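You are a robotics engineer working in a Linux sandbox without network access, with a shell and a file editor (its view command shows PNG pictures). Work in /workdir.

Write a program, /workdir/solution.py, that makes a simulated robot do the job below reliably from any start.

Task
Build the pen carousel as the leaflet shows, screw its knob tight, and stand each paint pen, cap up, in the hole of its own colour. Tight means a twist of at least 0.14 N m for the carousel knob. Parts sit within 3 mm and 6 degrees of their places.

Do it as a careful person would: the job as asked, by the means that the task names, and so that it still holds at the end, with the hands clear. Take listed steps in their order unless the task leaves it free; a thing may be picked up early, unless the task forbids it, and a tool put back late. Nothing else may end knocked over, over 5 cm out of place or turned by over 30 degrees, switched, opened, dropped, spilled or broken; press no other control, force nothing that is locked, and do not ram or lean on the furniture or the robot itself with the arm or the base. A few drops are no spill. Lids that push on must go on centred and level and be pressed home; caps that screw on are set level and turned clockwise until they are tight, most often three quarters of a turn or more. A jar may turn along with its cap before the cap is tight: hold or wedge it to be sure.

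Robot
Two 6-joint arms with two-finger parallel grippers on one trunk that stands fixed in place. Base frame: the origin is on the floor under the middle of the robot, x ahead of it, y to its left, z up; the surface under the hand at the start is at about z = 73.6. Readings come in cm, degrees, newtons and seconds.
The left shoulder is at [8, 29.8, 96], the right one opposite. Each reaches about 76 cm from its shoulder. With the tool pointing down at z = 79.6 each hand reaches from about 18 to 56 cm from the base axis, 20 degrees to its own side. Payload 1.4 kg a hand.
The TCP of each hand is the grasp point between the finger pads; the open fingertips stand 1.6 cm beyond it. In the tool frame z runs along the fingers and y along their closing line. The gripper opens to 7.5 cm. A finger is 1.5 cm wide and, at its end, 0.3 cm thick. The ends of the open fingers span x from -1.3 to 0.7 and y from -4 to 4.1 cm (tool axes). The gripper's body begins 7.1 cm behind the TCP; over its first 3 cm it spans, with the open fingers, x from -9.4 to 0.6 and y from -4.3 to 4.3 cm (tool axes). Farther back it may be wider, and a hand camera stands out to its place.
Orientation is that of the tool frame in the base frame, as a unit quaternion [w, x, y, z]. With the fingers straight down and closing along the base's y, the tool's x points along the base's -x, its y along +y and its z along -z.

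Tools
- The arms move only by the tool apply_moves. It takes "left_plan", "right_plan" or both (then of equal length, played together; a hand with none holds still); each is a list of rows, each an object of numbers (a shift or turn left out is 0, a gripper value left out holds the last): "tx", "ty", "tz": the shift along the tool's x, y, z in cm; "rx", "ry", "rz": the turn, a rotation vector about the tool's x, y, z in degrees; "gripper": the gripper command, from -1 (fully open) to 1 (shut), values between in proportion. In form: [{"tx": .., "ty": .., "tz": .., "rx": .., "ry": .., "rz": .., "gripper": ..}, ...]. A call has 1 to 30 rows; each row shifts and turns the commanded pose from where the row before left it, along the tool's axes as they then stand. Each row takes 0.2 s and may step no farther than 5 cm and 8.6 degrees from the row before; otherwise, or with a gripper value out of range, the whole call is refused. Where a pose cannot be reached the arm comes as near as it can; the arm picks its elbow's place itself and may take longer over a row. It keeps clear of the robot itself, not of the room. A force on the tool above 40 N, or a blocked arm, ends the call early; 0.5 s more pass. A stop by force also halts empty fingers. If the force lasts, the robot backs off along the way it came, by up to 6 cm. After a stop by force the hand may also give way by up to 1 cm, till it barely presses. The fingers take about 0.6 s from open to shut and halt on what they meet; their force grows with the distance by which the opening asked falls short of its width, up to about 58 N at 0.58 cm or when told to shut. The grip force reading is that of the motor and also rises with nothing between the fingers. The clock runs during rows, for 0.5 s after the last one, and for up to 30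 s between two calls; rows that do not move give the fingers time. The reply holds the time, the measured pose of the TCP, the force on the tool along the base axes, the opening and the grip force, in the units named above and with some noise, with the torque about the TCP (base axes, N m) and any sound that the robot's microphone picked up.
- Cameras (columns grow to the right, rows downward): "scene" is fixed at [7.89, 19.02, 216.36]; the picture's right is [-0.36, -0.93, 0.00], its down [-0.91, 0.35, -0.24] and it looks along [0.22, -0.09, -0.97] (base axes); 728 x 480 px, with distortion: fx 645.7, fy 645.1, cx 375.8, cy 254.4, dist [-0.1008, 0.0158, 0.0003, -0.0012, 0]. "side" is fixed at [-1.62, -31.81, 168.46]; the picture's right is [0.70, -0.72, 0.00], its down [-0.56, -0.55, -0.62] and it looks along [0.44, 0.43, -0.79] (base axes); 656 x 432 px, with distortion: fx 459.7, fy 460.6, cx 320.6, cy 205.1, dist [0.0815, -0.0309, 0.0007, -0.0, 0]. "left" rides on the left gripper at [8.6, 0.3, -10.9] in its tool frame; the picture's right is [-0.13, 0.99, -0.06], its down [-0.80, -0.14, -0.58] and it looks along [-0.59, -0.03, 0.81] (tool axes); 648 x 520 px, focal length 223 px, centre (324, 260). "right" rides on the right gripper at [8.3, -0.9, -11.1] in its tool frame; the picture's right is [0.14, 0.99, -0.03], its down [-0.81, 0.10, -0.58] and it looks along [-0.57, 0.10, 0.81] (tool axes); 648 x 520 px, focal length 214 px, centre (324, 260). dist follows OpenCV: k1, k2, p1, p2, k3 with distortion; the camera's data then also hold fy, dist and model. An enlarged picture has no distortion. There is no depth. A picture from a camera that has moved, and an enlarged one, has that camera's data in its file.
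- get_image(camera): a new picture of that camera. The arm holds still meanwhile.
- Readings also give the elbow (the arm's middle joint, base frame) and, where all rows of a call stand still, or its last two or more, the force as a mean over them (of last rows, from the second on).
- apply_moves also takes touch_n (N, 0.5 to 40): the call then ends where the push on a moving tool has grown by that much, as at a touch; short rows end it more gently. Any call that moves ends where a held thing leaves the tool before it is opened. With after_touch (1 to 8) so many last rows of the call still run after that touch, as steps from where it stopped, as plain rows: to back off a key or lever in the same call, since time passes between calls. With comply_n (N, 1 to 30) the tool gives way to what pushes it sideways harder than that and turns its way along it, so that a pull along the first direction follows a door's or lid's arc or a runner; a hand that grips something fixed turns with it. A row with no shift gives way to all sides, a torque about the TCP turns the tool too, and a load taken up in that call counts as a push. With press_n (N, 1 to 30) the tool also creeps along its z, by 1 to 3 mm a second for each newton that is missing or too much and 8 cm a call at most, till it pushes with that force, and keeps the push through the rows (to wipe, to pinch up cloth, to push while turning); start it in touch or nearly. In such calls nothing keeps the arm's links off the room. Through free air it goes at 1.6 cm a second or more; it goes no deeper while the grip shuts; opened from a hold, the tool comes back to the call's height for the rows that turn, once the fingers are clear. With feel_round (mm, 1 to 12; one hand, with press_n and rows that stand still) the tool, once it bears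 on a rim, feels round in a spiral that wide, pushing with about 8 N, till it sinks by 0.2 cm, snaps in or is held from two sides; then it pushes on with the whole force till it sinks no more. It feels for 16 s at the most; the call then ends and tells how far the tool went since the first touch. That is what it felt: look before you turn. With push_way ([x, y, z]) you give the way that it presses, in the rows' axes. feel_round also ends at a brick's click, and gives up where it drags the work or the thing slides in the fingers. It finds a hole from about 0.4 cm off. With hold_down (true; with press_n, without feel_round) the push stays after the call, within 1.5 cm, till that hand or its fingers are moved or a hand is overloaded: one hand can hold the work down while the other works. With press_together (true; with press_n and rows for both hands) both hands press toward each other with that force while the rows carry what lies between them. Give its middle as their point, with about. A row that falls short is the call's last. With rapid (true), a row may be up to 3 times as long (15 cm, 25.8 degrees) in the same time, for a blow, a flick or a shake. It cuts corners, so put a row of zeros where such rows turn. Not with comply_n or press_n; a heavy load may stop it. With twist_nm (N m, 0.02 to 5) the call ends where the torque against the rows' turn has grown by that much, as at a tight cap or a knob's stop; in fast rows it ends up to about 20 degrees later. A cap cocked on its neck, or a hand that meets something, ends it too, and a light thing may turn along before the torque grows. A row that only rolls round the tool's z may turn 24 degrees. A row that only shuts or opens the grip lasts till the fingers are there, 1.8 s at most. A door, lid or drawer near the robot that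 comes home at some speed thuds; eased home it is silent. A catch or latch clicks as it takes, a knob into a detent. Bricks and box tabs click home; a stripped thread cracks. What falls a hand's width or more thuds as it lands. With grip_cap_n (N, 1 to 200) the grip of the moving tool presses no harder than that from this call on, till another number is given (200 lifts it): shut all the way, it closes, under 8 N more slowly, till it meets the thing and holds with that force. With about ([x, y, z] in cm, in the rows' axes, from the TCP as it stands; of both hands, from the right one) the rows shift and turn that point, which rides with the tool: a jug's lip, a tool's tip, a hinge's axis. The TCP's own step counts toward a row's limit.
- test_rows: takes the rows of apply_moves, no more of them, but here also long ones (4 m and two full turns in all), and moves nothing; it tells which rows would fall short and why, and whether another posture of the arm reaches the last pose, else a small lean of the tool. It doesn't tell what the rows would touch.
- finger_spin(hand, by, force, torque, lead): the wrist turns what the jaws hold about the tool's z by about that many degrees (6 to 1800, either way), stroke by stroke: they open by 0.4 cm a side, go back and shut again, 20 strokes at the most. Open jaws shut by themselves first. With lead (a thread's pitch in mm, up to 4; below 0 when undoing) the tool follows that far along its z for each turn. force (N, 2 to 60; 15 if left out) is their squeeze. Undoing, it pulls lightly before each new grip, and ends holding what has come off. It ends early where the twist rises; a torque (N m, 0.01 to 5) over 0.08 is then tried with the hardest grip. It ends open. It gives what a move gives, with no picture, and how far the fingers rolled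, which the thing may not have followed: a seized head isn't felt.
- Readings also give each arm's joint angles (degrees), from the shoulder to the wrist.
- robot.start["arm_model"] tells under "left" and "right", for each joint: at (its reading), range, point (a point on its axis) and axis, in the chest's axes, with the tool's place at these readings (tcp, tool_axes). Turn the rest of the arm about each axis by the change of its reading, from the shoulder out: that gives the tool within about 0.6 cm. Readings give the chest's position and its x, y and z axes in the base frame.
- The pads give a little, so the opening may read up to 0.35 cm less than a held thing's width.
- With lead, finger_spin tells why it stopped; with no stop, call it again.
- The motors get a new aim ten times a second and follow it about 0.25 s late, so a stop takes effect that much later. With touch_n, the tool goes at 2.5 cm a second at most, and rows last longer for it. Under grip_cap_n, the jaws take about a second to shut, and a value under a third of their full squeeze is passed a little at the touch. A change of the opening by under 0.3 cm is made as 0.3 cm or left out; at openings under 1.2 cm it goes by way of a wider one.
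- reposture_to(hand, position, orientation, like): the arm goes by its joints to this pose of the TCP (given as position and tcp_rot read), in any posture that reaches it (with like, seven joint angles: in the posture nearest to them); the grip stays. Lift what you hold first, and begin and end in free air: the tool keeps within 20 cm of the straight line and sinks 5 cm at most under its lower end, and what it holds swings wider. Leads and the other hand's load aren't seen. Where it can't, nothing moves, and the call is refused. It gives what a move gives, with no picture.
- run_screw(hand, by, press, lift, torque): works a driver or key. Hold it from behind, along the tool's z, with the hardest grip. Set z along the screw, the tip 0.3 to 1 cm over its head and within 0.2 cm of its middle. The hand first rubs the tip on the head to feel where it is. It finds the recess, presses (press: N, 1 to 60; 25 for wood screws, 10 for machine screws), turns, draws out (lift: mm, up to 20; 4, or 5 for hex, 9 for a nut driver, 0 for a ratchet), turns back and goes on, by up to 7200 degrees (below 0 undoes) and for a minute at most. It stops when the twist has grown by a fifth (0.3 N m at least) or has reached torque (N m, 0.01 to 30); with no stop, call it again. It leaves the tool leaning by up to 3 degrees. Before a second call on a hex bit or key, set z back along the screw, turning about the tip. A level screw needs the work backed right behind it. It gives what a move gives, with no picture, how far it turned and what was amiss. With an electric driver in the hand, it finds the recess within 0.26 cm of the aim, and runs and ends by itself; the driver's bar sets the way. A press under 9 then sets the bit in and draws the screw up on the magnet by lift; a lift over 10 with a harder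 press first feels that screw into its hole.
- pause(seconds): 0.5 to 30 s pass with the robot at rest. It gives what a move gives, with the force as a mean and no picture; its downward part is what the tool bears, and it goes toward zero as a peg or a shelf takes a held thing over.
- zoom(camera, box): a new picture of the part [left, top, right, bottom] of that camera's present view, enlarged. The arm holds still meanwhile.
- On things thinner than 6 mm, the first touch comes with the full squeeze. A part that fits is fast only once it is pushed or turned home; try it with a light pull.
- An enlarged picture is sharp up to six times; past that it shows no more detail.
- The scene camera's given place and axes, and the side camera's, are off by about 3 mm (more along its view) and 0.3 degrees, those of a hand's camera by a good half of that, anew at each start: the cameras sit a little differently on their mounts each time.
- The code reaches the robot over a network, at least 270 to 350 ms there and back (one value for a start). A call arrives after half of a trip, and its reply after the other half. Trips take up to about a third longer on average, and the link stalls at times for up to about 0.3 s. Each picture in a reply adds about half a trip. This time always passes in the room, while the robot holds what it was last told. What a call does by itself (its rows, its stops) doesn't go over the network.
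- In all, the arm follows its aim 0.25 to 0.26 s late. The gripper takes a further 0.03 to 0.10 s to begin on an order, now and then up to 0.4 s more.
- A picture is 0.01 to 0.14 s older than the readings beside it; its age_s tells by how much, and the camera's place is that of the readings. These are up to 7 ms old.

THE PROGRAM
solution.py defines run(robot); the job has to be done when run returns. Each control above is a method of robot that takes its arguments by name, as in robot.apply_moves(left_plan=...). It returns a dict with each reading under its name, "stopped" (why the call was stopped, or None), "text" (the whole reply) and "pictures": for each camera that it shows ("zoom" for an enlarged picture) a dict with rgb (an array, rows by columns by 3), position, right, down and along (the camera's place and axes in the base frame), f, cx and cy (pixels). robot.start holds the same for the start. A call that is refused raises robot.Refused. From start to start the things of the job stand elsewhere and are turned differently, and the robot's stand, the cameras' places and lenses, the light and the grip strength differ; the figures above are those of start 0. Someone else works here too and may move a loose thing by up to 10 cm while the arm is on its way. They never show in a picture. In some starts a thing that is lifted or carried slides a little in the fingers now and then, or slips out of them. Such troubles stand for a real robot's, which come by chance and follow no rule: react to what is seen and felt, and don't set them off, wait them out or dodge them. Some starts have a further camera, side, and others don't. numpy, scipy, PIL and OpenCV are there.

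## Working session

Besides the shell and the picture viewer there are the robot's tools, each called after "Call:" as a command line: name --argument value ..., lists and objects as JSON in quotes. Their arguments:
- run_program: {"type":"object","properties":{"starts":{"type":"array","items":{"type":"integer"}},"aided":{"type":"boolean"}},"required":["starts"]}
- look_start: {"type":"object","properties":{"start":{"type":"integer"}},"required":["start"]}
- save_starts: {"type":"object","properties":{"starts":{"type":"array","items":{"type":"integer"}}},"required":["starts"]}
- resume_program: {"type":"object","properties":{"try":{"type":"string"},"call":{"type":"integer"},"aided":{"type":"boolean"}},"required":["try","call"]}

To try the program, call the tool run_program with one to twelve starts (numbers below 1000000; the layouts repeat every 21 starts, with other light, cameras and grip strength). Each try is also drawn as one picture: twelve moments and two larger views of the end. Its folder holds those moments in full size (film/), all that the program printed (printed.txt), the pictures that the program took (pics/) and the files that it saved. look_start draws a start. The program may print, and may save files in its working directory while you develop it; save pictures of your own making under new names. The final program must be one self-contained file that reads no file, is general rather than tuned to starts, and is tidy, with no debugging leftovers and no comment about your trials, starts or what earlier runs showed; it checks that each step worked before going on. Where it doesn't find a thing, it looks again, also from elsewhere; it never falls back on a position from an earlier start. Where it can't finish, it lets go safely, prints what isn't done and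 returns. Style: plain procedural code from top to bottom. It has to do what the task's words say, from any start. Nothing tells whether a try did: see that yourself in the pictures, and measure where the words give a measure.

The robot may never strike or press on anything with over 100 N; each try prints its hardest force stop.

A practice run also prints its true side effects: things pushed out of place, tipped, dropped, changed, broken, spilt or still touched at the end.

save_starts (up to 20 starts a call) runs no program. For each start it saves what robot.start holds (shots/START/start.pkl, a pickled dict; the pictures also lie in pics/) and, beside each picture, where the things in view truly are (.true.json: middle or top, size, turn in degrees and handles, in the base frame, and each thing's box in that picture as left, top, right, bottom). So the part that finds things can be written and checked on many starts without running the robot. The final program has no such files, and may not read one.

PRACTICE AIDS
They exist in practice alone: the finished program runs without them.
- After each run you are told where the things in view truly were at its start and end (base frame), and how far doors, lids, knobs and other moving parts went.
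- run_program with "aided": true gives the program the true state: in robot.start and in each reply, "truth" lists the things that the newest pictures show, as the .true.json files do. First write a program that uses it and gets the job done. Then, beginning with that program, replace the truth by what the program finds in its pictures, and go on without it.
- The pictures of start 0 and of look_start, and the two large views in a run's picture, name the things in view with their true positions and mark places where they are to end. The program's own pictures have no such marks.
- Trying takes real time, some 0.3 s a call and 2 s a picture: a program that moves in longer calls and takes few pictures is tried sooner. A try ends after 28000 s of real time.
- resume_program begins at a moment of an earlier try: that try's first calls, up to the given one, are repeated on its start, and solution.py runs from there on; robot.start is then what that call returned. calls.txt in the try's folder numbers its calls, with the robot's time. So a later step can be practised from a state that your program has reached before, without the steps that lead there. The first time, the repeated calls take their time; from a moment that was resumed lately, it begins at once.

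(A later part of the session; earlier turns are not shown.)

```bash
cd /workdir && wc -l src/*.py dev/*.py && cat src/00_head.py src/10_geom.py src/20_motion.py
```

```text
    22 src/00_head.py
   152 src/10_geom.py
   119 src/20_motion.py
    58 src/25_gripper.py
   122 src/30_pictures.py
   160 src/40_calib.py
   160 src/50_shapes.py
    55 src/55_parts.py
   278 src/60_find.py
   193 src/70_plan.py
   136 src/75_survey.py
   196 src/80_handle.py
    85 src/85_knob.py
    39 src/88_run.py
    65 dev/aid.py
    87 dev/common.py
    50 dev/d1.py
    27 dev/e1.py
    19 dev/e2.py
    30 dev/e3.py
    20 dev/e4.py
    24 dev/e5.py
    26 dev/e6.py
    35 dev/e7.py
    51 dev/e8.py
    19 dev/e9.py
    15 dev/f1.py
    77 dev/kin.py
  2320 total
"""Builds the pen carousel, screws its knob tight and stands the twelve paint pens in it.

Lengths are in cm and angles in degrees. A pose is a 4 x 4 matrix. The state of the job lives in one
namespace, `job`, that the functions hand to each other.
"""
from types import SimpleNamespace

import cv2
import numpy as np
from scipy.optimize import linear_sum_assignment
from scipy.spatial import ConvexHull

cv2.setNumThreads(1)

SIDE = {"left": 1, "right": -1}
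OTHER = {"left": "right", "right": "left"}
UP = np.array([0.0, 0.0, 1.0])
WIDE_OPEN = 7.5
TABLE_Z = 73.8  # roughly; the cameras measure the true height
GRIP_FORCE = 20  # N
TIGHT = 0.14  # N m
RANDOM = np.random.default_rng(0)


# ---------------------------------------------------------------- poses and arm kinematics

TOOL_DOWN = np.diag([-1.0, 1.0, -1.0, 1.0])
JOINT_LOW = np.array([-140.0, -85.0, -70.0, -174.0, -84.0, -114.0])
JOINT_HIGH = np.array([140.0, 115.0, 80.0, -4.0, 84.0, 114.0])


def norm(v):
    return np.linalg.norm(v, axis=-1)


def unit(v):
    return v / np.maximum(norm(v), 1e-12)[..., None]


def wrap(angle):
    return (angle + 180) % 360 - 180


def heading(angle):
    a = np.radians(angle)
    return np.stack([np.cos(a), np.sin(a), 0 * a], -1)


def bearing_of(v):
    return np.degrees(np.arctan2(v[..., 1], v[..., 0]))


def grid(xs, ys):
    return np.dstack([*np.meshgrid(xs, ys), np.zeros((len(ys), len(xs)))])


def shift(v):
    v = np.asarray(v, float)
    pose = np.tile(np.eye(4), v.shape[:-1] + (1, 1))
    pose[..., :3, 3] = v
    return pose


def turn(axis, angle):
    i, j = {"x": (1, 2), "y": (2, 0), "z": (0, 1)}[axis]
    a = np.radians(angle)
    pose = np.tile(np.eye(4), np.shape(a) + (1, 1))
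    pose[..., i, i] = pose[..., j, j] = np.cos(a)
    pose[..., j, i] = np.sin(a)
    pose[..., i, j] = -np.sin(a)
    return pose


def to_pose(six):
    """The pose for a shift and a rotation vector."""
    pose = shift(six[:3])
    pose[:3, :3] = cv2.Rodrigues(np.radians(np.asarray(six[3:6], float)))[0]
    return pose


def to_six(pose):
    return np.r_[pose[:3, 3], np.degrees(cv2.Rodrigues(pose[:3, :3].copy())[0][:, 0])]


def inv(pose):
    back = shift(-(pose[..., None, :3, 3] @ pose[..., :3, :3])[..., 0, :])
    back[..., :3, :3] = np.swapaxes(pose[..., :3, :3], -1, -2)
    return back


def apply(pose, points):
    return np.asarray(points, float) @ pose[:3, :3].T + pose[:3, 3]


def apply_all(poses, points):
    return points @ np.swapaxes(poses[..., :3, :3], -1, -2) + poses[..., None, :3, 3]


def lifted(pose, height):
    return shift(np.multiply.outer(height, UP)) @ pose


def swing(a, b):
    """The least rotation that takes direction a to direction b."""
    axis = np.cross(a, b) + 1e-9 * np.cross(a, [0.6, 0.8, 0.0])
    return to_pose(np.r_[0, 0, 0, unit(axis) * angle_between(a, b)])


def angle_between(a, b):
    return np.degrees(np.arctan2(norm(np.cross(a, b)), np.dot(a, b)))


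def about(point, rotation):
    return shift(point) @ rotation @ shift(-np.asarray(point))


def spun_like(pose, model):
    """The pose of a round thing, spun about its own axis to be most like another."""
    return shift(pose[:3, 3]) @ swing(model[:3, 2], pose[:3, 2]) @ shift(-model[:3, 3]) @ model


def tool_pose(point, yaw, lean):
    """The tool at a point, closing level, its fingers leaning from straight down toward the heading yaw."""
    return shift(point) @ turn("z", yaw) @ turn("y", -np.asarray(lean)) @ TOOL_DOWN


def shoulder(hand):
    return np.array([6.0, 30.0 * SIDE[hand], 96.0])


def arm_pose(hand, joints):
    a = np.moveaxis(np.asarray(joints, float), -1, 0)
    return (shift(shoulder(hand)) @ turn("z", a[0]) @ shift([2, 0, 0]) @ turn("y", a[1]) @ shift([0, 0, 26.4])
            @ turn("y", a[2]) @ shift([24.5, 0, 6]) @ turn("y", a[3]) @ shift([0, 0, -7.4])
            @ turn("x", a[4]) @ turn("z", a[5]) @ shift([-4.4, 0, -16.63]) @ TOOL_DOWN)


def arm_joints(hand, pose):
    """The joint angles for a tool pose; NaN where it is out of reach."""
    wrist = pose[..., :3, :] @ [-4.4, 0, -16.63, 1] - shoulder(hand)
    waist = bearing_of(wrist)
    m = turn("z", -waist) @ pose @ TOOL_DOWN
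    pitch = np.arctan2(m[..., 0, 2], m[..., 2, 2])
    side = -np.arcsin(np.clip(m[..., 1, 2], -1, 1))
    roll = np.arctan2(m[..., 1, 0], m[..., 1, 1])
    out, up = norm(wrist[..., :2]) - 2 + 7.4 * np.sin(pitch), wrist[..., 2] + 7.4 * np.cos(pitch)
    upper, fore, span = 26.4, np.hypot(24.5, 6), np.hypot(out, up)
    with np.errstate(invalid="ignore"):
        elbow = np.arccos((span ** 2 - upper ** 2 - fore ** 2) / (2 * upper * fore)) - np.arctan2(24.5, 6)
        lift = np.arctan2(out, up) - np.arccos((span ** 2 + upper ** 2 - fore ** 2) / (2 * span * upper))
    return np.stack([waist, *np.degrees([lift, elbow, pitch - lift - elbow, side, roll])], -1)


def joint_room(hand, pose):
    """How many degrees the joint nearest to its limit has left at a pose; negative where out of reach."""
    joints = arm_joints(hand, pose)
    return np.nan_to_num(np.minimum(joints - JOINT_LOW, JOINT_HIGH - joints), nan=-90).min(-1)


# Prior spread of an arm's errors: base pose, joint offsets, joint gains, sag of three joints, waist play, tool pose.
ERROR_SPREAD = np.array([0.7] * 3 + [0.8] * 3 + [1.0] * 6 + [0.15] * 6 + [0.25] * 3 + [0.04] + [0.4] * 3 + [3.0] * 3)


def true_pose(hand, errors, joints, play):
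    """Where the tool truly is at these joint readings; play (-1 to 1) tells which way the waist last turned."""
    joints = np.asarray(joints, float)
    upper, fore, wrist = np.radians(np.moveaxis(np.cumsum(joints[..., 1:4], -1), -1, 0))
    on_wrist = -12 * np.sin(wrist)
    on_elbow = on_wrist + 34 * np.cos(fore) + 8 * np.sin(fore)
    load = np.stack([on_elbow / 50 + np.sin(upper), on_elbow / 50, on_wrist / 12], -1)
    bent = joints * (1 + errors[12:18] / 50) + errors[6:12]
    bent[..., 1:4] += (errors[18:21] + [0.3, 0.1, 0.3]) * load
    bent[..., 0] -= (errors[21] + 0.1) * play
    return about(shoulder(hand), to_pose(errors[:6])) @ arm_pose(hand, bent) @ to_pose(errors[22:])


# ---------------------------------------------------------------- moving

ROW_GRAIN = np.array([100, 100, 100, 10, 10, 10])  # steps to a cm or degree; the robot rounds finer rows off


def read_pose(reply, hand):
    w, *axis = reply[hand + "_tcp_rot"]
    angle = 2 * np.degrees(np.arctan2(norm(axis), w))
    return to_pose(np.r_[reply[hand + "_position"], unit(np.array(axis)) * angle])


def take_readings(job, reply):
    job.reply = reply
    for hand in SIDE:
        joints = arm_joints(hand, read_pose(reply, hand))
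        if np.isfinite(joints).all():
            job.play[hand] = np.clip(job.play[hand] + 10 * (joints[0] - job.joints.get(hand, joints)[0]), -1, 1)
            job.joints[hand] = joints


def gap(job, hand):
    return job.reply[hand + "_finger_gap"]


def tool_now(job, hand):
    return true_pose(hand, job.errors[hand], job.joints[hand], job.play[hand])


def tool_at(job, hand, reading):
    """Where the tool truly is when the arm reads this pose."""
    return true_pose(hand, job.errors[hand], arm_joints(hand, reading), job.play[hand])


def reading_for(job, hand, pose):
    """The pose that the arm reads when its tool truly is at this one."""
    reading = pose @ inv(to_pose(job.errors[hand][22:]))
    for _ in range(3):
        reading = reading @ inv(tool_at(job, hand, reading)) @ pose
    return reading


def aim_of(job, hand):
    """The true pose that the tool has last been sent to."""
    return tool_at(job, hand, job.command[hand])


def send(job, hand, readings, opening=None, give=2.5, **options):
    """Runs a hand through a list of commanded poses; tells whether it got to within `give` of the end."""
    for first in range(0, len(readings), 30):
        rows = []
        for pose in readings[first:first + 30]:
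            change = np.round(to_six(inv(job.command[hand]) @ pose) * ROW_GRAIN) / ROW_GRAIN
            rows.append(dict(zip(("tx", "ty", "tz", "rx", "ry", "rz"), change.tolist())))
            if opening is not None:
                rows[-1]["gripper"] = float(np.clip(1 - 2 * opening / WIDE_OPEN, -1, 1))
            job.command[hand] = job.command[hand] @ to_pose(change)
        take_readings(job, job.robot.apply_moves(**{hand + "_plan": rows}, **options))
        lag = to_six(inv(job.command[hand]) @ read_pose(job.reply, hand))
        if job.reply["stopped"] or max(norm(lag[:3]), norm(lag[3:]) / 5) > give:
            job.command[hand] = read_pose(job.reply, hand)
            return False
    return True


def in_steps(poses, step):
    """The way through some poses, without the first, in straight steps of at most that length."""
    steps = []
    for start, end in zip(poses, poses[1:]):
        change = to_six(inv(start) @ end)
        count = int(max(norm(change[:3]) / step, norm(change[3:]) / min(8, 6 * step))) + 1
        steps += [start @ to_pose(change * (i + 1) / count) for i in range(count)]
    return np.array(steps)


def joint_path(job, hand, start, end):
    """Poses along the way between two on which all joints turn evenly."""
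    a, b = arm_joints(hand, reading_for(job, hand, np.array([start, end])))
    coarse = arm_pose(hand, np.linspace(a, b, 9))
    length = max(norm(np.diff(coarse[:, :3, 3], axis=0)).max() / 2.7, norm(np.diff(coarse[:, :3, :3], axis=0)).max() / 0.11)
    return true_pose(hand, job.errors[hand], np.linspace(a, b, int(8 * np.nan_to_num(length)) + 2), job.play[hand])


def glide(job, hand, poses, step=3.0, **options):
    """Moves the tool in straight lines through true poses; tells whether it got to the end."""
    readings = reading_for(job, hand, np.array(poses))
    return np.isfinite(readings).all() and send(job, hand, in_steps([job.command[hand], *readings], step), **options)


def nudge(job, hand, way, step=0.5, **options):
    """Shifts the commanded pose along the base's axes."""
    return send(job, hand, in_steps([job.command[hand], shift(way) @ job.command[hand]], step), **options)


def above_command(job, hand):
    return job.reply[hand + "_position"][2] - job.command[hand][2, 3]


def held_up(job, hand):
    """Whether the tool stays farther above its command than the joints' friction explains."""
    return job.reply["stopped"] or above_command(job, hand) > 0.95


def sink_to(job, hand, pose, within, point=(0, 0, 0)):
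    """Sinks in ever shorter steps, making up for the joints' lag, till a point of the tool is that near to its place.

    Going down all the time keeps the friction in the joints the same. Gives the height that is left over.
    """
    for attempt in range(10):
        miss = apply(pose, point) - apply(tool_now(job, hand), point)
        if held_up(job, hand) or max(norm(miss[:2]), -miss[2] / 1.5) < within * (1 + attempt / 6):
            break
        nudge(job, hand, np.clip(0.8 * miss, [-0.6, -0.6, -2.5], [0.6, 0.6, 0]), touch_n=6)
    return -miss[2]


def set_fingers(job, hand, opening, **options):
    send(job, hand, [job.command[hand]] * 2, opening, **options)
```

```bash
cd /workdir && cat src/25_gripper.py src/30_pictures.py src/50_shapes.py
```

```text
# ---------------------------------------------------------------- the gripper's shape

def convex(corners):
    hull = ConvexHull(corners)
    return SimpleNamespace(corners=hull.points, faces=np.unique(hull.equations.round(4), axis=0))


def block(xs, ys, zs):
    return convex([(x, y, z) for x in xs for y in ys for z in zs])


def finger_piece(*cuts):
    """A piece of a finger between two cuts (z, least x, thickness), with y counted from its pad."""
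    return convex([(x, y, z) for z, back, thick in cuts for x in (back, 0.6) for y in (0, thick)])


FINGER = [finger_piece((1.5, -0.9, 0.3), (-1.5, -3.6, 0.85)), finger_piece((-1.5, -3.6, 0.85), (-5.5, -9.4, 2.6)),
          finger_piece((-5.5, -10, 2.6), (-7.1, -10, 2.6))]
HAND_BODY = [block((-9.6, 0.7), (-4.3, 4.3), (-10.5, -6.3)), block((-7.4, -1.4), (-3, 3), (-20, -10)),
             block((-2, 10.5), (-2.1, 2.1), (-14.1, -10.5))]


def gripper_corners(opening):
    finger = np.vstack([piece.corners for piece in FINGER]) + [0, opening / 2, 0]
    return np.vstack([finger, finger * [1, -1, 1]] + [piece.corners for piece in HAND_BODY])


def trunk_room(readings):
    """How far the hand stays from the robot's own trunk and shoulders."""
    balls = np.array([(x, side * y, z, radius) for side in (1, -1) for x, y, z, radius in
                      [(9.3, 0.3, -12.3, 1.8), (-0.4, 3.4, 0.1, 2.5), (-6.6, 2.6, -7.0, 5.3), (-0.7, 4.7, -5.2, 2.9)]])
    x, y, z = np.moveaxis(apply_all(readings, balls[:, :3]), -1, 0)
    trunk = norm(np.maximum(np.stack([x - 15.5, abs(y) - 42.2, abs(z - 81.25) - 4.05], -1), 0))
    shoulders = norm(np.stack([x - 5.7, abs(y) - 30, np.maximum(abs(z - 90.25) - 4.95, 0)], -1)) - 6
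    return (np.minimum(trunk, shoulders) - balls[:, 3]).min(-1)


def gripper_distance(points, opening):
    """How far points, given in the tool's axes, lie outside the gripper."""
    mirrored = np.stack([points[..., 0], np.abs(points[..., 1]) - opening / 2, points[..., 2]], -1)
    return np.min([(p @ piece.faces[:, :3].T + piece.faces[:, 3]).max(-1)
                   for p, pieces in ((mirrored, FINGER), (points, HAND_BODY)) for piece in pieces], 0)


def behind_hands(hands, eye, points):
    """Which points a gripper hides from the eye; hands are pairs of a tool pose and an opening."""
    hidden = np.zeros(len(points), bool)
    for tool, opening in hands:
        frames = [(shift([0, -opening / 2, 0]) @ np.diag([1, side, 1, 1]) @ inv(tool), FINGER) for side in (1, -1)]
        for frame, pieces in frames + [(inv(tool), HAND_BODY[:2])]:
            start, way = apply(frame, points), (eye - points) @ frame[:3, :3].T
            for piece in pieces:
                rate = way @ piece.faces[:, :3].T + 1e-12
                crossing = (0.12 - start @ piece.faces[:, :3].T - piece.faces[:, 3]) / rate
                hidden |= np.where(rate < 0, crossing, 0).max(1) < np.where(rate > 0, crossing, 1).min(1)
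    return hidden


# ---------------------------------------------------------------- pictures

def camera_pose(picture):
    pose = shift(picture["position"])
    u, _, v = np.linalg.svd(np.stack([picture[k] for k in ("right", "down", "along")], 1))
    pose[:3, :3] = u @ v
    return pose


def camera_now(job, camera):
    return tool_now(job, camera) @ job.true_mount[camera] if camera in SIDE else job.true_mount[camera]


def take_view(job, camera, box=None):
    """A picture with all that is needed to measure in it."""
    if box is None:
        picture = job.robot.get_image(camera=camera)["pictures"][camera]
    else:
        picture = job.robot.zoom(camera=camera, box=[int(round(b)) for b in box])["pictures"]["zoom"]
    view = SimpleNamespace(camera=camera, rgb=np.ascontiguousarray(picture["rgb"]), f=picture["f"],
                           centre=np.array([picture["cx"], picture["cy"]]) - 0.5)
    if camera in SIDE:
        view.joints = job.joints[camera] = arm_joints(camera, camera_pose(picture) @ inv(job.mount[camera]))
        view.play = job.play[camera]
    view.pose = camera_now(job, camera)
    view.hands = [(tool_now(job, hand), gap(job, hand)) for hand in SIDE]
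    return view


def full_pixels(job, camera, points):
    """Where points lie in a camera's whole, distorted picture."""
    lens, local = job.lenses[camera], apply(inv(camera_now(job, camera)), points)
    flat = local[..., :2] / np.maximum(local[..., 2:], 0.1)
    square = norm(flat)[..., None] ** 2
    k1, k2 = lens.get("dist", (0, 0))[:2]
    return lens["f"] * flat * (1 + k1 * square + k2 * square ** 2) + [lens["cx"], lens["cy"]]


def look_at(job, camera, point, radius):
    """An enlarged view of the ball round a point."""
    size = np.array(job.lenses[camera]["rgb"].shape[1::-1], float)
    axes = camera_now(job, camera)[:3, :3].T
    pixels = np.clip(full_pixels(job, camera, point + radius * np.r_[axes, -axes]), 0, size)
    span = size * np.clip((np.ptp(pixels, axis=0) / size).max(), 1 / 6, 1)
    corner = np.clip((pixels.min(0) + pixels.max(0) - span) / 2, 0, size - span)
    return take_view(job, camera, np.r_[corner, corner + span])


def project(view, points):
    """Pixel indices of points in a view."""
    local = (np.asarray(points, float) - view.pose[:3, 3]) @ view.pose[:3, :3]
    return view.f * local[..., :2] / np.maximum(local[..., 2:], 0.1) + view.centre


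def rays(view, pixels):
    flat = (np.asarray(pixels, float) - view.centre) / view.f
    return unit(flat @ view.pose[:3, :2].T + view.pose[:3, 2])


def at_height(view, points, z):
    """Where the camera's rays through points meet the height z."""
    eye = view.pose[:3, 3]
    way = np.asarray(points, float) - eye
    return eye + way * ((z - eye[2]) / way[..., 2])[..., None]


def sample(image, pixels):
    pixels = np.asarray(pixels, np.float32)
    grid = pixels.reshape(len(pixels), -1, 2)
    return cv2.remap(image, grid, None, cv2.INTER_LINEAR).reshape(pixels.shape[:-1] + image.shape[2:])


def in_picture(view, pixels, margin=2):
    height, width = view.rgb.shape[:2]
    return ((pixels > margin) & (pixels < np.array([width, height]) - 1 - margin)).all(-1)


def altered(view, **changes):
    return SimpleNamespace(**{**vars(view), **changes})


def pixels_per_cm(view, point):
    return view.f / max((point - view.pose[:3, 3]) @ view.pose[:3, 2], 3)


def nearest_views(views, point, radius, count):
    """Cut-outs round a point from the views that show it largest."""
    cuts = []
    for view in sorted(views, key=lambda v: norm(v.pose[:3, 3] - point) / v.f):
        middle, half = project(view, point), (1.3 * radius + 1.5) * pixels_per_cm(view, point)
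        if len(cuts) < count and in_picture(view, middle, half / 3) and not behind_hands(view.hands, view.pose[:3, 3], point[None])[0]:
            low, high = np.maximum(middle - half, 0).astype(int), (middle + half).astype(int)
            cuts.append(altered(view, rgb=view.rgb[low[1]:high[1], low[0]:high[0]].copy(), centre=view.centre - low))
    return cuts


def grey(rgb):
    return cv2.cvtColor(rgb, cv2.COLOR_RGB2GRAY)


PLAN_CORNER, PLAN_STEP, PLAN_SIZE = np.array([12.0, -62.0]), 0.1, (700, 1440)


def plan_view(view, image, z):
    """An image of the view, redrawn as a plan of the table at height z: x along its columns, y along its rows."""
    grid = np.c_[PLAN_STEP * np.eye(3)[:, :2], np.r_[PLAN_CORNER, z] - view.pose[:3, 3]]
    lens = np.array([[view.f, 0, view.centre[0]], [0, view.f, view.centre[1]], [0, 0, 1]])
    warp = lens @ view.pose[:3, :3].T @ grid
    plan = cv2.warpPerspective(image, warp, PLAN_SIZE, flags=cv2.INTER_LINEAR | cv2.WARP_INVERSE_MAP)
    plan[warp[2, 0] * np.arange(PLAN_SIZE[0]) + warp[2, 2] < -warp[2, 1] * np.arange(PLAN_SIZE[1])[:, None]] = 0
    return plan


def from_plan(pixels, z):
    xy = PLAN_CORNER + PLAN_STEP * np.asarray(pixels, float)
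    return np.concatenate([xy, np.full(xy.shape[:-1] + (1,), z)], -1)


def to_plan(points):
    return (np.asarray(points)[..., :2] - PLAN_CORNER) / PLAN_STEP


# ---------------------------------------------------------------- fitting turned shapes to the edges in pictures

def make_shape(tubes, rims, marks=()):
    """A turned shape: tubes (bore, radius, bottom, top), visible rims (radius, z) and circles (x, y, z, radius)."""
    points, tangents = [], []
    for *middle, radius in [(0, 0, z, radius) for radius, z in rims] + list(marks):
        angles = np.linspace(0, 360, int(np.clip(36 * radius, 20, 120)), endpoint=False)
        points.append(middle + radius * heading(angles))
        tangents.append(heading(angles + 90))
    tubes = np.array(tubes, float)
    return SimpleNamespace(tubes=tubes, points=np.vstack(points), tangents=np.vstack(tangents),
                           radius=tubes[:, 1].max(), height=tubes[:, 3].max(), pivot=tubes[:, 3].max() / 2)


def behind_shape(shape, eye, points):
    """Which points the shape hides from the eye, all in the shape's own axes."""
    bore, radius, bottom, top = (shape.tubes + [0.06, -0.06, 0.06, -0.06]).T[..., None]
    way = eye - points + 1e-9
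    enter, leave = np.sort(np.clip([(z - points[:, 2]) / way[:, 2] for z in (bottom, top)], 0, 1), 0)
    nearest = np.clip(-(points * way)[:, :2].sum(1) / norm(way[:, :2]) ** 2, enter, leave)
    off_axis = norm(points[:, :2] + np.array([nearest, enter, leave])[..., None] * way[:, :2])
    return ((leave > enter) & (off_axis[0] < radius) & (off_axis.max(0) > bore)).any(0)


def outline(shape, placed, view, screens=()):
    """The shape's edge points that a view can see, in the shape's axes, and their normals in the picture."""
    eye = apply(np.linalg.inv(placed), view.pose[:3, 3])
    points, tangents = [shape.points], [shape.tangents]
    for _, radius, bottom, top in shape.tubes:
        graze = np.degrees(np.arccos(min(1, radius / norm(eye[:2]))))
        for side in (-graze, graze) if graze > 20 else ():
            points.append(radius * heading(bearing_of(eye) + side) + np.arange(bottom + 0.12, top - 0.08, 0.18)[:, None] * UP)
            tangents.append(0 * points[-1] + UP)
    points, tangents = np.vstack(points), np.vstack(tangents)
    seen = ~behind_shape(shape, eye, points) & in_picture(view, project(view, apply(placed, points)))
    points, tangents = points[seen], tangents[seen]
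    world = apply(placed, points)
    seen = ~behind_hands(view.hands, view.pose[:3, 3], world)
    for other, its_place in screens:
        back = np.linalg.inv(its_place)
        seen &= ~behind_shape(other, apply(back, view.pose[:3, 3]), apply(back, world))
    along = unit(project(view, apply(placed, points + 0.01 * tangents)) - project(view, world))
    return points[seen], along[seen, ::-1] * [1, -1]


def sized(pose, scale):
    return pose * [scale, scale, scale, 1]


def slopes(rgb, blur):
    """The slopes of the three colours along the columns and along the rows, with dark tones spread out."""
    image = cv2.GaussianBlur(np.sqrt(np.float32(rgb) + 8) * 20, (0, 0), blur)
    return [cv2.Sobel(image, cv2.CV_32F, *order, scale=1 / 8) for order in ((1, 0), (0, 1))]


def edge_field(view, zoom):
    """The direction of the edges in the view at a reduced size, as the cosine and sine of twice their angle."""
    across, down = slopes(cv2.resize(view.rgb, None, fx=zoom, fy=zoom, interpolation=cv2.INTER_AREA), 0.8)
    power = (across ** 2 + down ** 2).sum(2)
    power += 12 + 0.5 * cv2.dilate(power, np.ones((3, 3)))
    return 1.5 * np.dstack([(across ** 2 - down ** 2).sum(2), 2 * (across * down).sum(2)]) / power[..., None]


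def doubled(normals):
    """The cosine and sine of twice the angle of each normal."""
    nx, ny = np.moveaxis(normals, -1, 0)
    return np.stack([nx ** 2 - ny ** 2, 2 * nx * ny], -1)


def rarity(normals):
    """Weights that let the few edges of one direction count against the many of another."""
    weights = (np.exp(4 * (doubled(normals) @ doubled(normals).T - 1)).sum(1) + 2) ** -0.7
    return weights / weights.mean()


def search_shape(shape, pose, scale, views, spread, screens=()):
    """Tries poses within twice the spread of a guess; gives the one that best follows the edges, and its score."""
    middle = apply(pose, UP * scale * shape.pivot)
    outlines = [outline(shape, sized(pose, scale), view, screens) for view in views]
    best, span = np.zeros((1, 6)), 2 * np.array(spread[:6])
    for count, grain in zip((1500, 600, 400, 300), (0.22, 0.12, 0.07) if len(views) > 2 else (0.1, 0.07, 0.05, 0.04)):
        tries = RANDOM.choice(best, count) + span * RANDOM.uniform(-1, 1, (count, 6))
        moves = shift(middle + tries[:, :3]) @ turn("x", tries[:, 3]) @ turn("y", tries[:, 4]) @ turn("z", tries[:, 5]) @ shift(-middle)
        placed, scores = np.float32(moves @ sized(pose, scale)), np.zeros(count)
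        for view, (points, normals) in zip(views, outlines):
            if len(points) < 8:
                continue
            some = np.s_[::len(points) // 160 + 1]
            zoom = min(1, 1 / (grain * pixels_per_cm(view, middle)))
            lens = np.c_[zoom * view.f * np.eye(3)[:, :2], np.r_[zoom * (view.centre + 0.5) - 0.5, 1]] @ inv(view.pose)[:3]
            spots = np.float32(np.c_[points, np.ones(len(points))][some]) @ (np.float32(lens) @ placed).transpose(0, 2, 1)
            edges = sample(edge_field(view, zoom), spots[..., :2] / spots[..., 2:]).reshape(count, -1)
            wanted = doubled(normals[some]) * rarity(normals[some])[:, None]
            scores += edges @ np.float32(wanted).ravel() / max(len(wanted), 30) / len(views)
        best, span = tries[np.argsort(-scores)[:count // 50]], span / 3
    return moves[scores.argmax()] @ pose, scores.max()


def nearest_edges(gradient, pixels, normals, reach):
    """How far along each normal the best edge lies, in pixels, and how sure it is (0 to 1)."""
    steps = np.linspace(-1.3, 1.3, 2 * int(np.clip(1.5 * reach, 5, 20)) + 1) * reach
    across, down = (sample(g, pixels[:, None] + steps[:, None] * normals[:, None]) for g in gradient)
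    nx, ny = normals.T[..., None, None]
    strength = norm(across * nx + down * ny)
    before, here, after = strength[:, :-2], strength[:, 1:-1], strength[:, 2:]
    straight = here > 2.2 * norm(down * nx - across * ny)[:, 1:-1]
    sure = np.where((here > before) & (here >= after) & straight, here ** 2 / (here ** 2 + 9), 0)
    best = np.arange(len(pixels)), (sure * here ** 0.3 * np.exp(-(steps[1:-1] / reach) ** 2)).argmax(1)
    peak = (after - before)[best] / (2 * np.maximum((2 * here - before - after)[best], 1e-3))
    return steps[1:-1][best[1]] + np.clip(peak, -1, 1) * (steps[1] - steps[0]), sure[best]


def fit_shape(shape, pose, scale, views, spread, reach=0.2, screens=()):
    """Pulls a shape onto the edges within reach (cm) of it.

    spread tells how far it may shift and turn along the base's axes and by which share it may grow. Each view
    may be a little off by itself. The result holds pose, scale, the length of the edges found and their share in each view.
    """
    gradients = [slopes(view.rgb, 1.0) for view in views]
    middle = apply(pose, UP * scale * shape.pivot)
    density = [pixels_per_cm(view, middle) for view in views]
    prior = (np.r_[spread, np.repeat(0.04 * np.array(density), 2)] + 1e-5) ** -2.0

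    def placed(x):
        return about(middle, to_pose(x)) @ sized(pose, scale * (1 + x[6]))

    x = np.zeros(len(prior))
    for step, window in enumerate(np.r_[reach, np.geomspace(reach, 0.035, 8), 0.035]):
        if step % 4 == 0:
            outlines = [outline(shape, placed(x), view, screens) for view in views]
        trials = np.array([placed(x[:7] + nudged) for nudged in 1e-4 * np.eye(8, 7, -1)])
        system, pull, found, length = np.diag(prior), -prior * x, np.zeros(len(views)), 0
        for i, (view, (points, normals)) in enumerate(zip(views, outlines)):
            if len(points) < 8:
                continue
            pixels = project(view, points @ trials[:, :3, :3].transpose(0, 2, 1) + trials[:, None, :3, 3])
            width = max(window * density[i], 1.6)
            miss, sure = nearest_edges(gradients[i], pixels[0] + x[7 + 2 * i:9 + 2 * i], normals, width)
            sure *= np.maximum(1 - (miss / (1.3 * width)) ** 2, 0) ** 2
            rates = np.zeros((len(points), len(x)))
            rates[:, :7] = 1e4 * ((pixels[1:] - pixels[0]) * normals).sum(2).T
            rates[:, 7 + 2 * i:9 + 2 * i] = normals
            system += rates.T * sure @ rates / width ** 2
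            pull += rates.T * sure @ miss / width ** 2
            found[i] = sure.sum() / max(len(points), 30)
            distinct = np.unique(np.round(pixels[0] / (0.15 * density[i])) @ [1, 1j], return_index=True)[1]
            length += 0.15 * (sure[distinct] > 0.3) @ rarity(normals[distinct])
        x += np.linalg.solve(system, pull)
    return SimpleNamespace(pose=about(middle, to_pose(x)) @ pose, scale=scale * (1 + x[6]), found=found, length=length,
                           doubt=np.sqrt(np.diag(np.linalg.inv(system))[:7]), offsets=x[7:].reshape(-1, 2))


def locate(shape, guesses, scale, views, spread, screens=()):
    """Searches round each guessed pose and fits the shape at the best find."""
    pose, score = max((search_shape(shape, guess, scale, views, spread, screens) for guess in guesses), key=lambda found: found[1])
    fit = fit_shape(shape, pose, scale, views, spread, 0.15, screens)
    fit.score = score
    return fit
```

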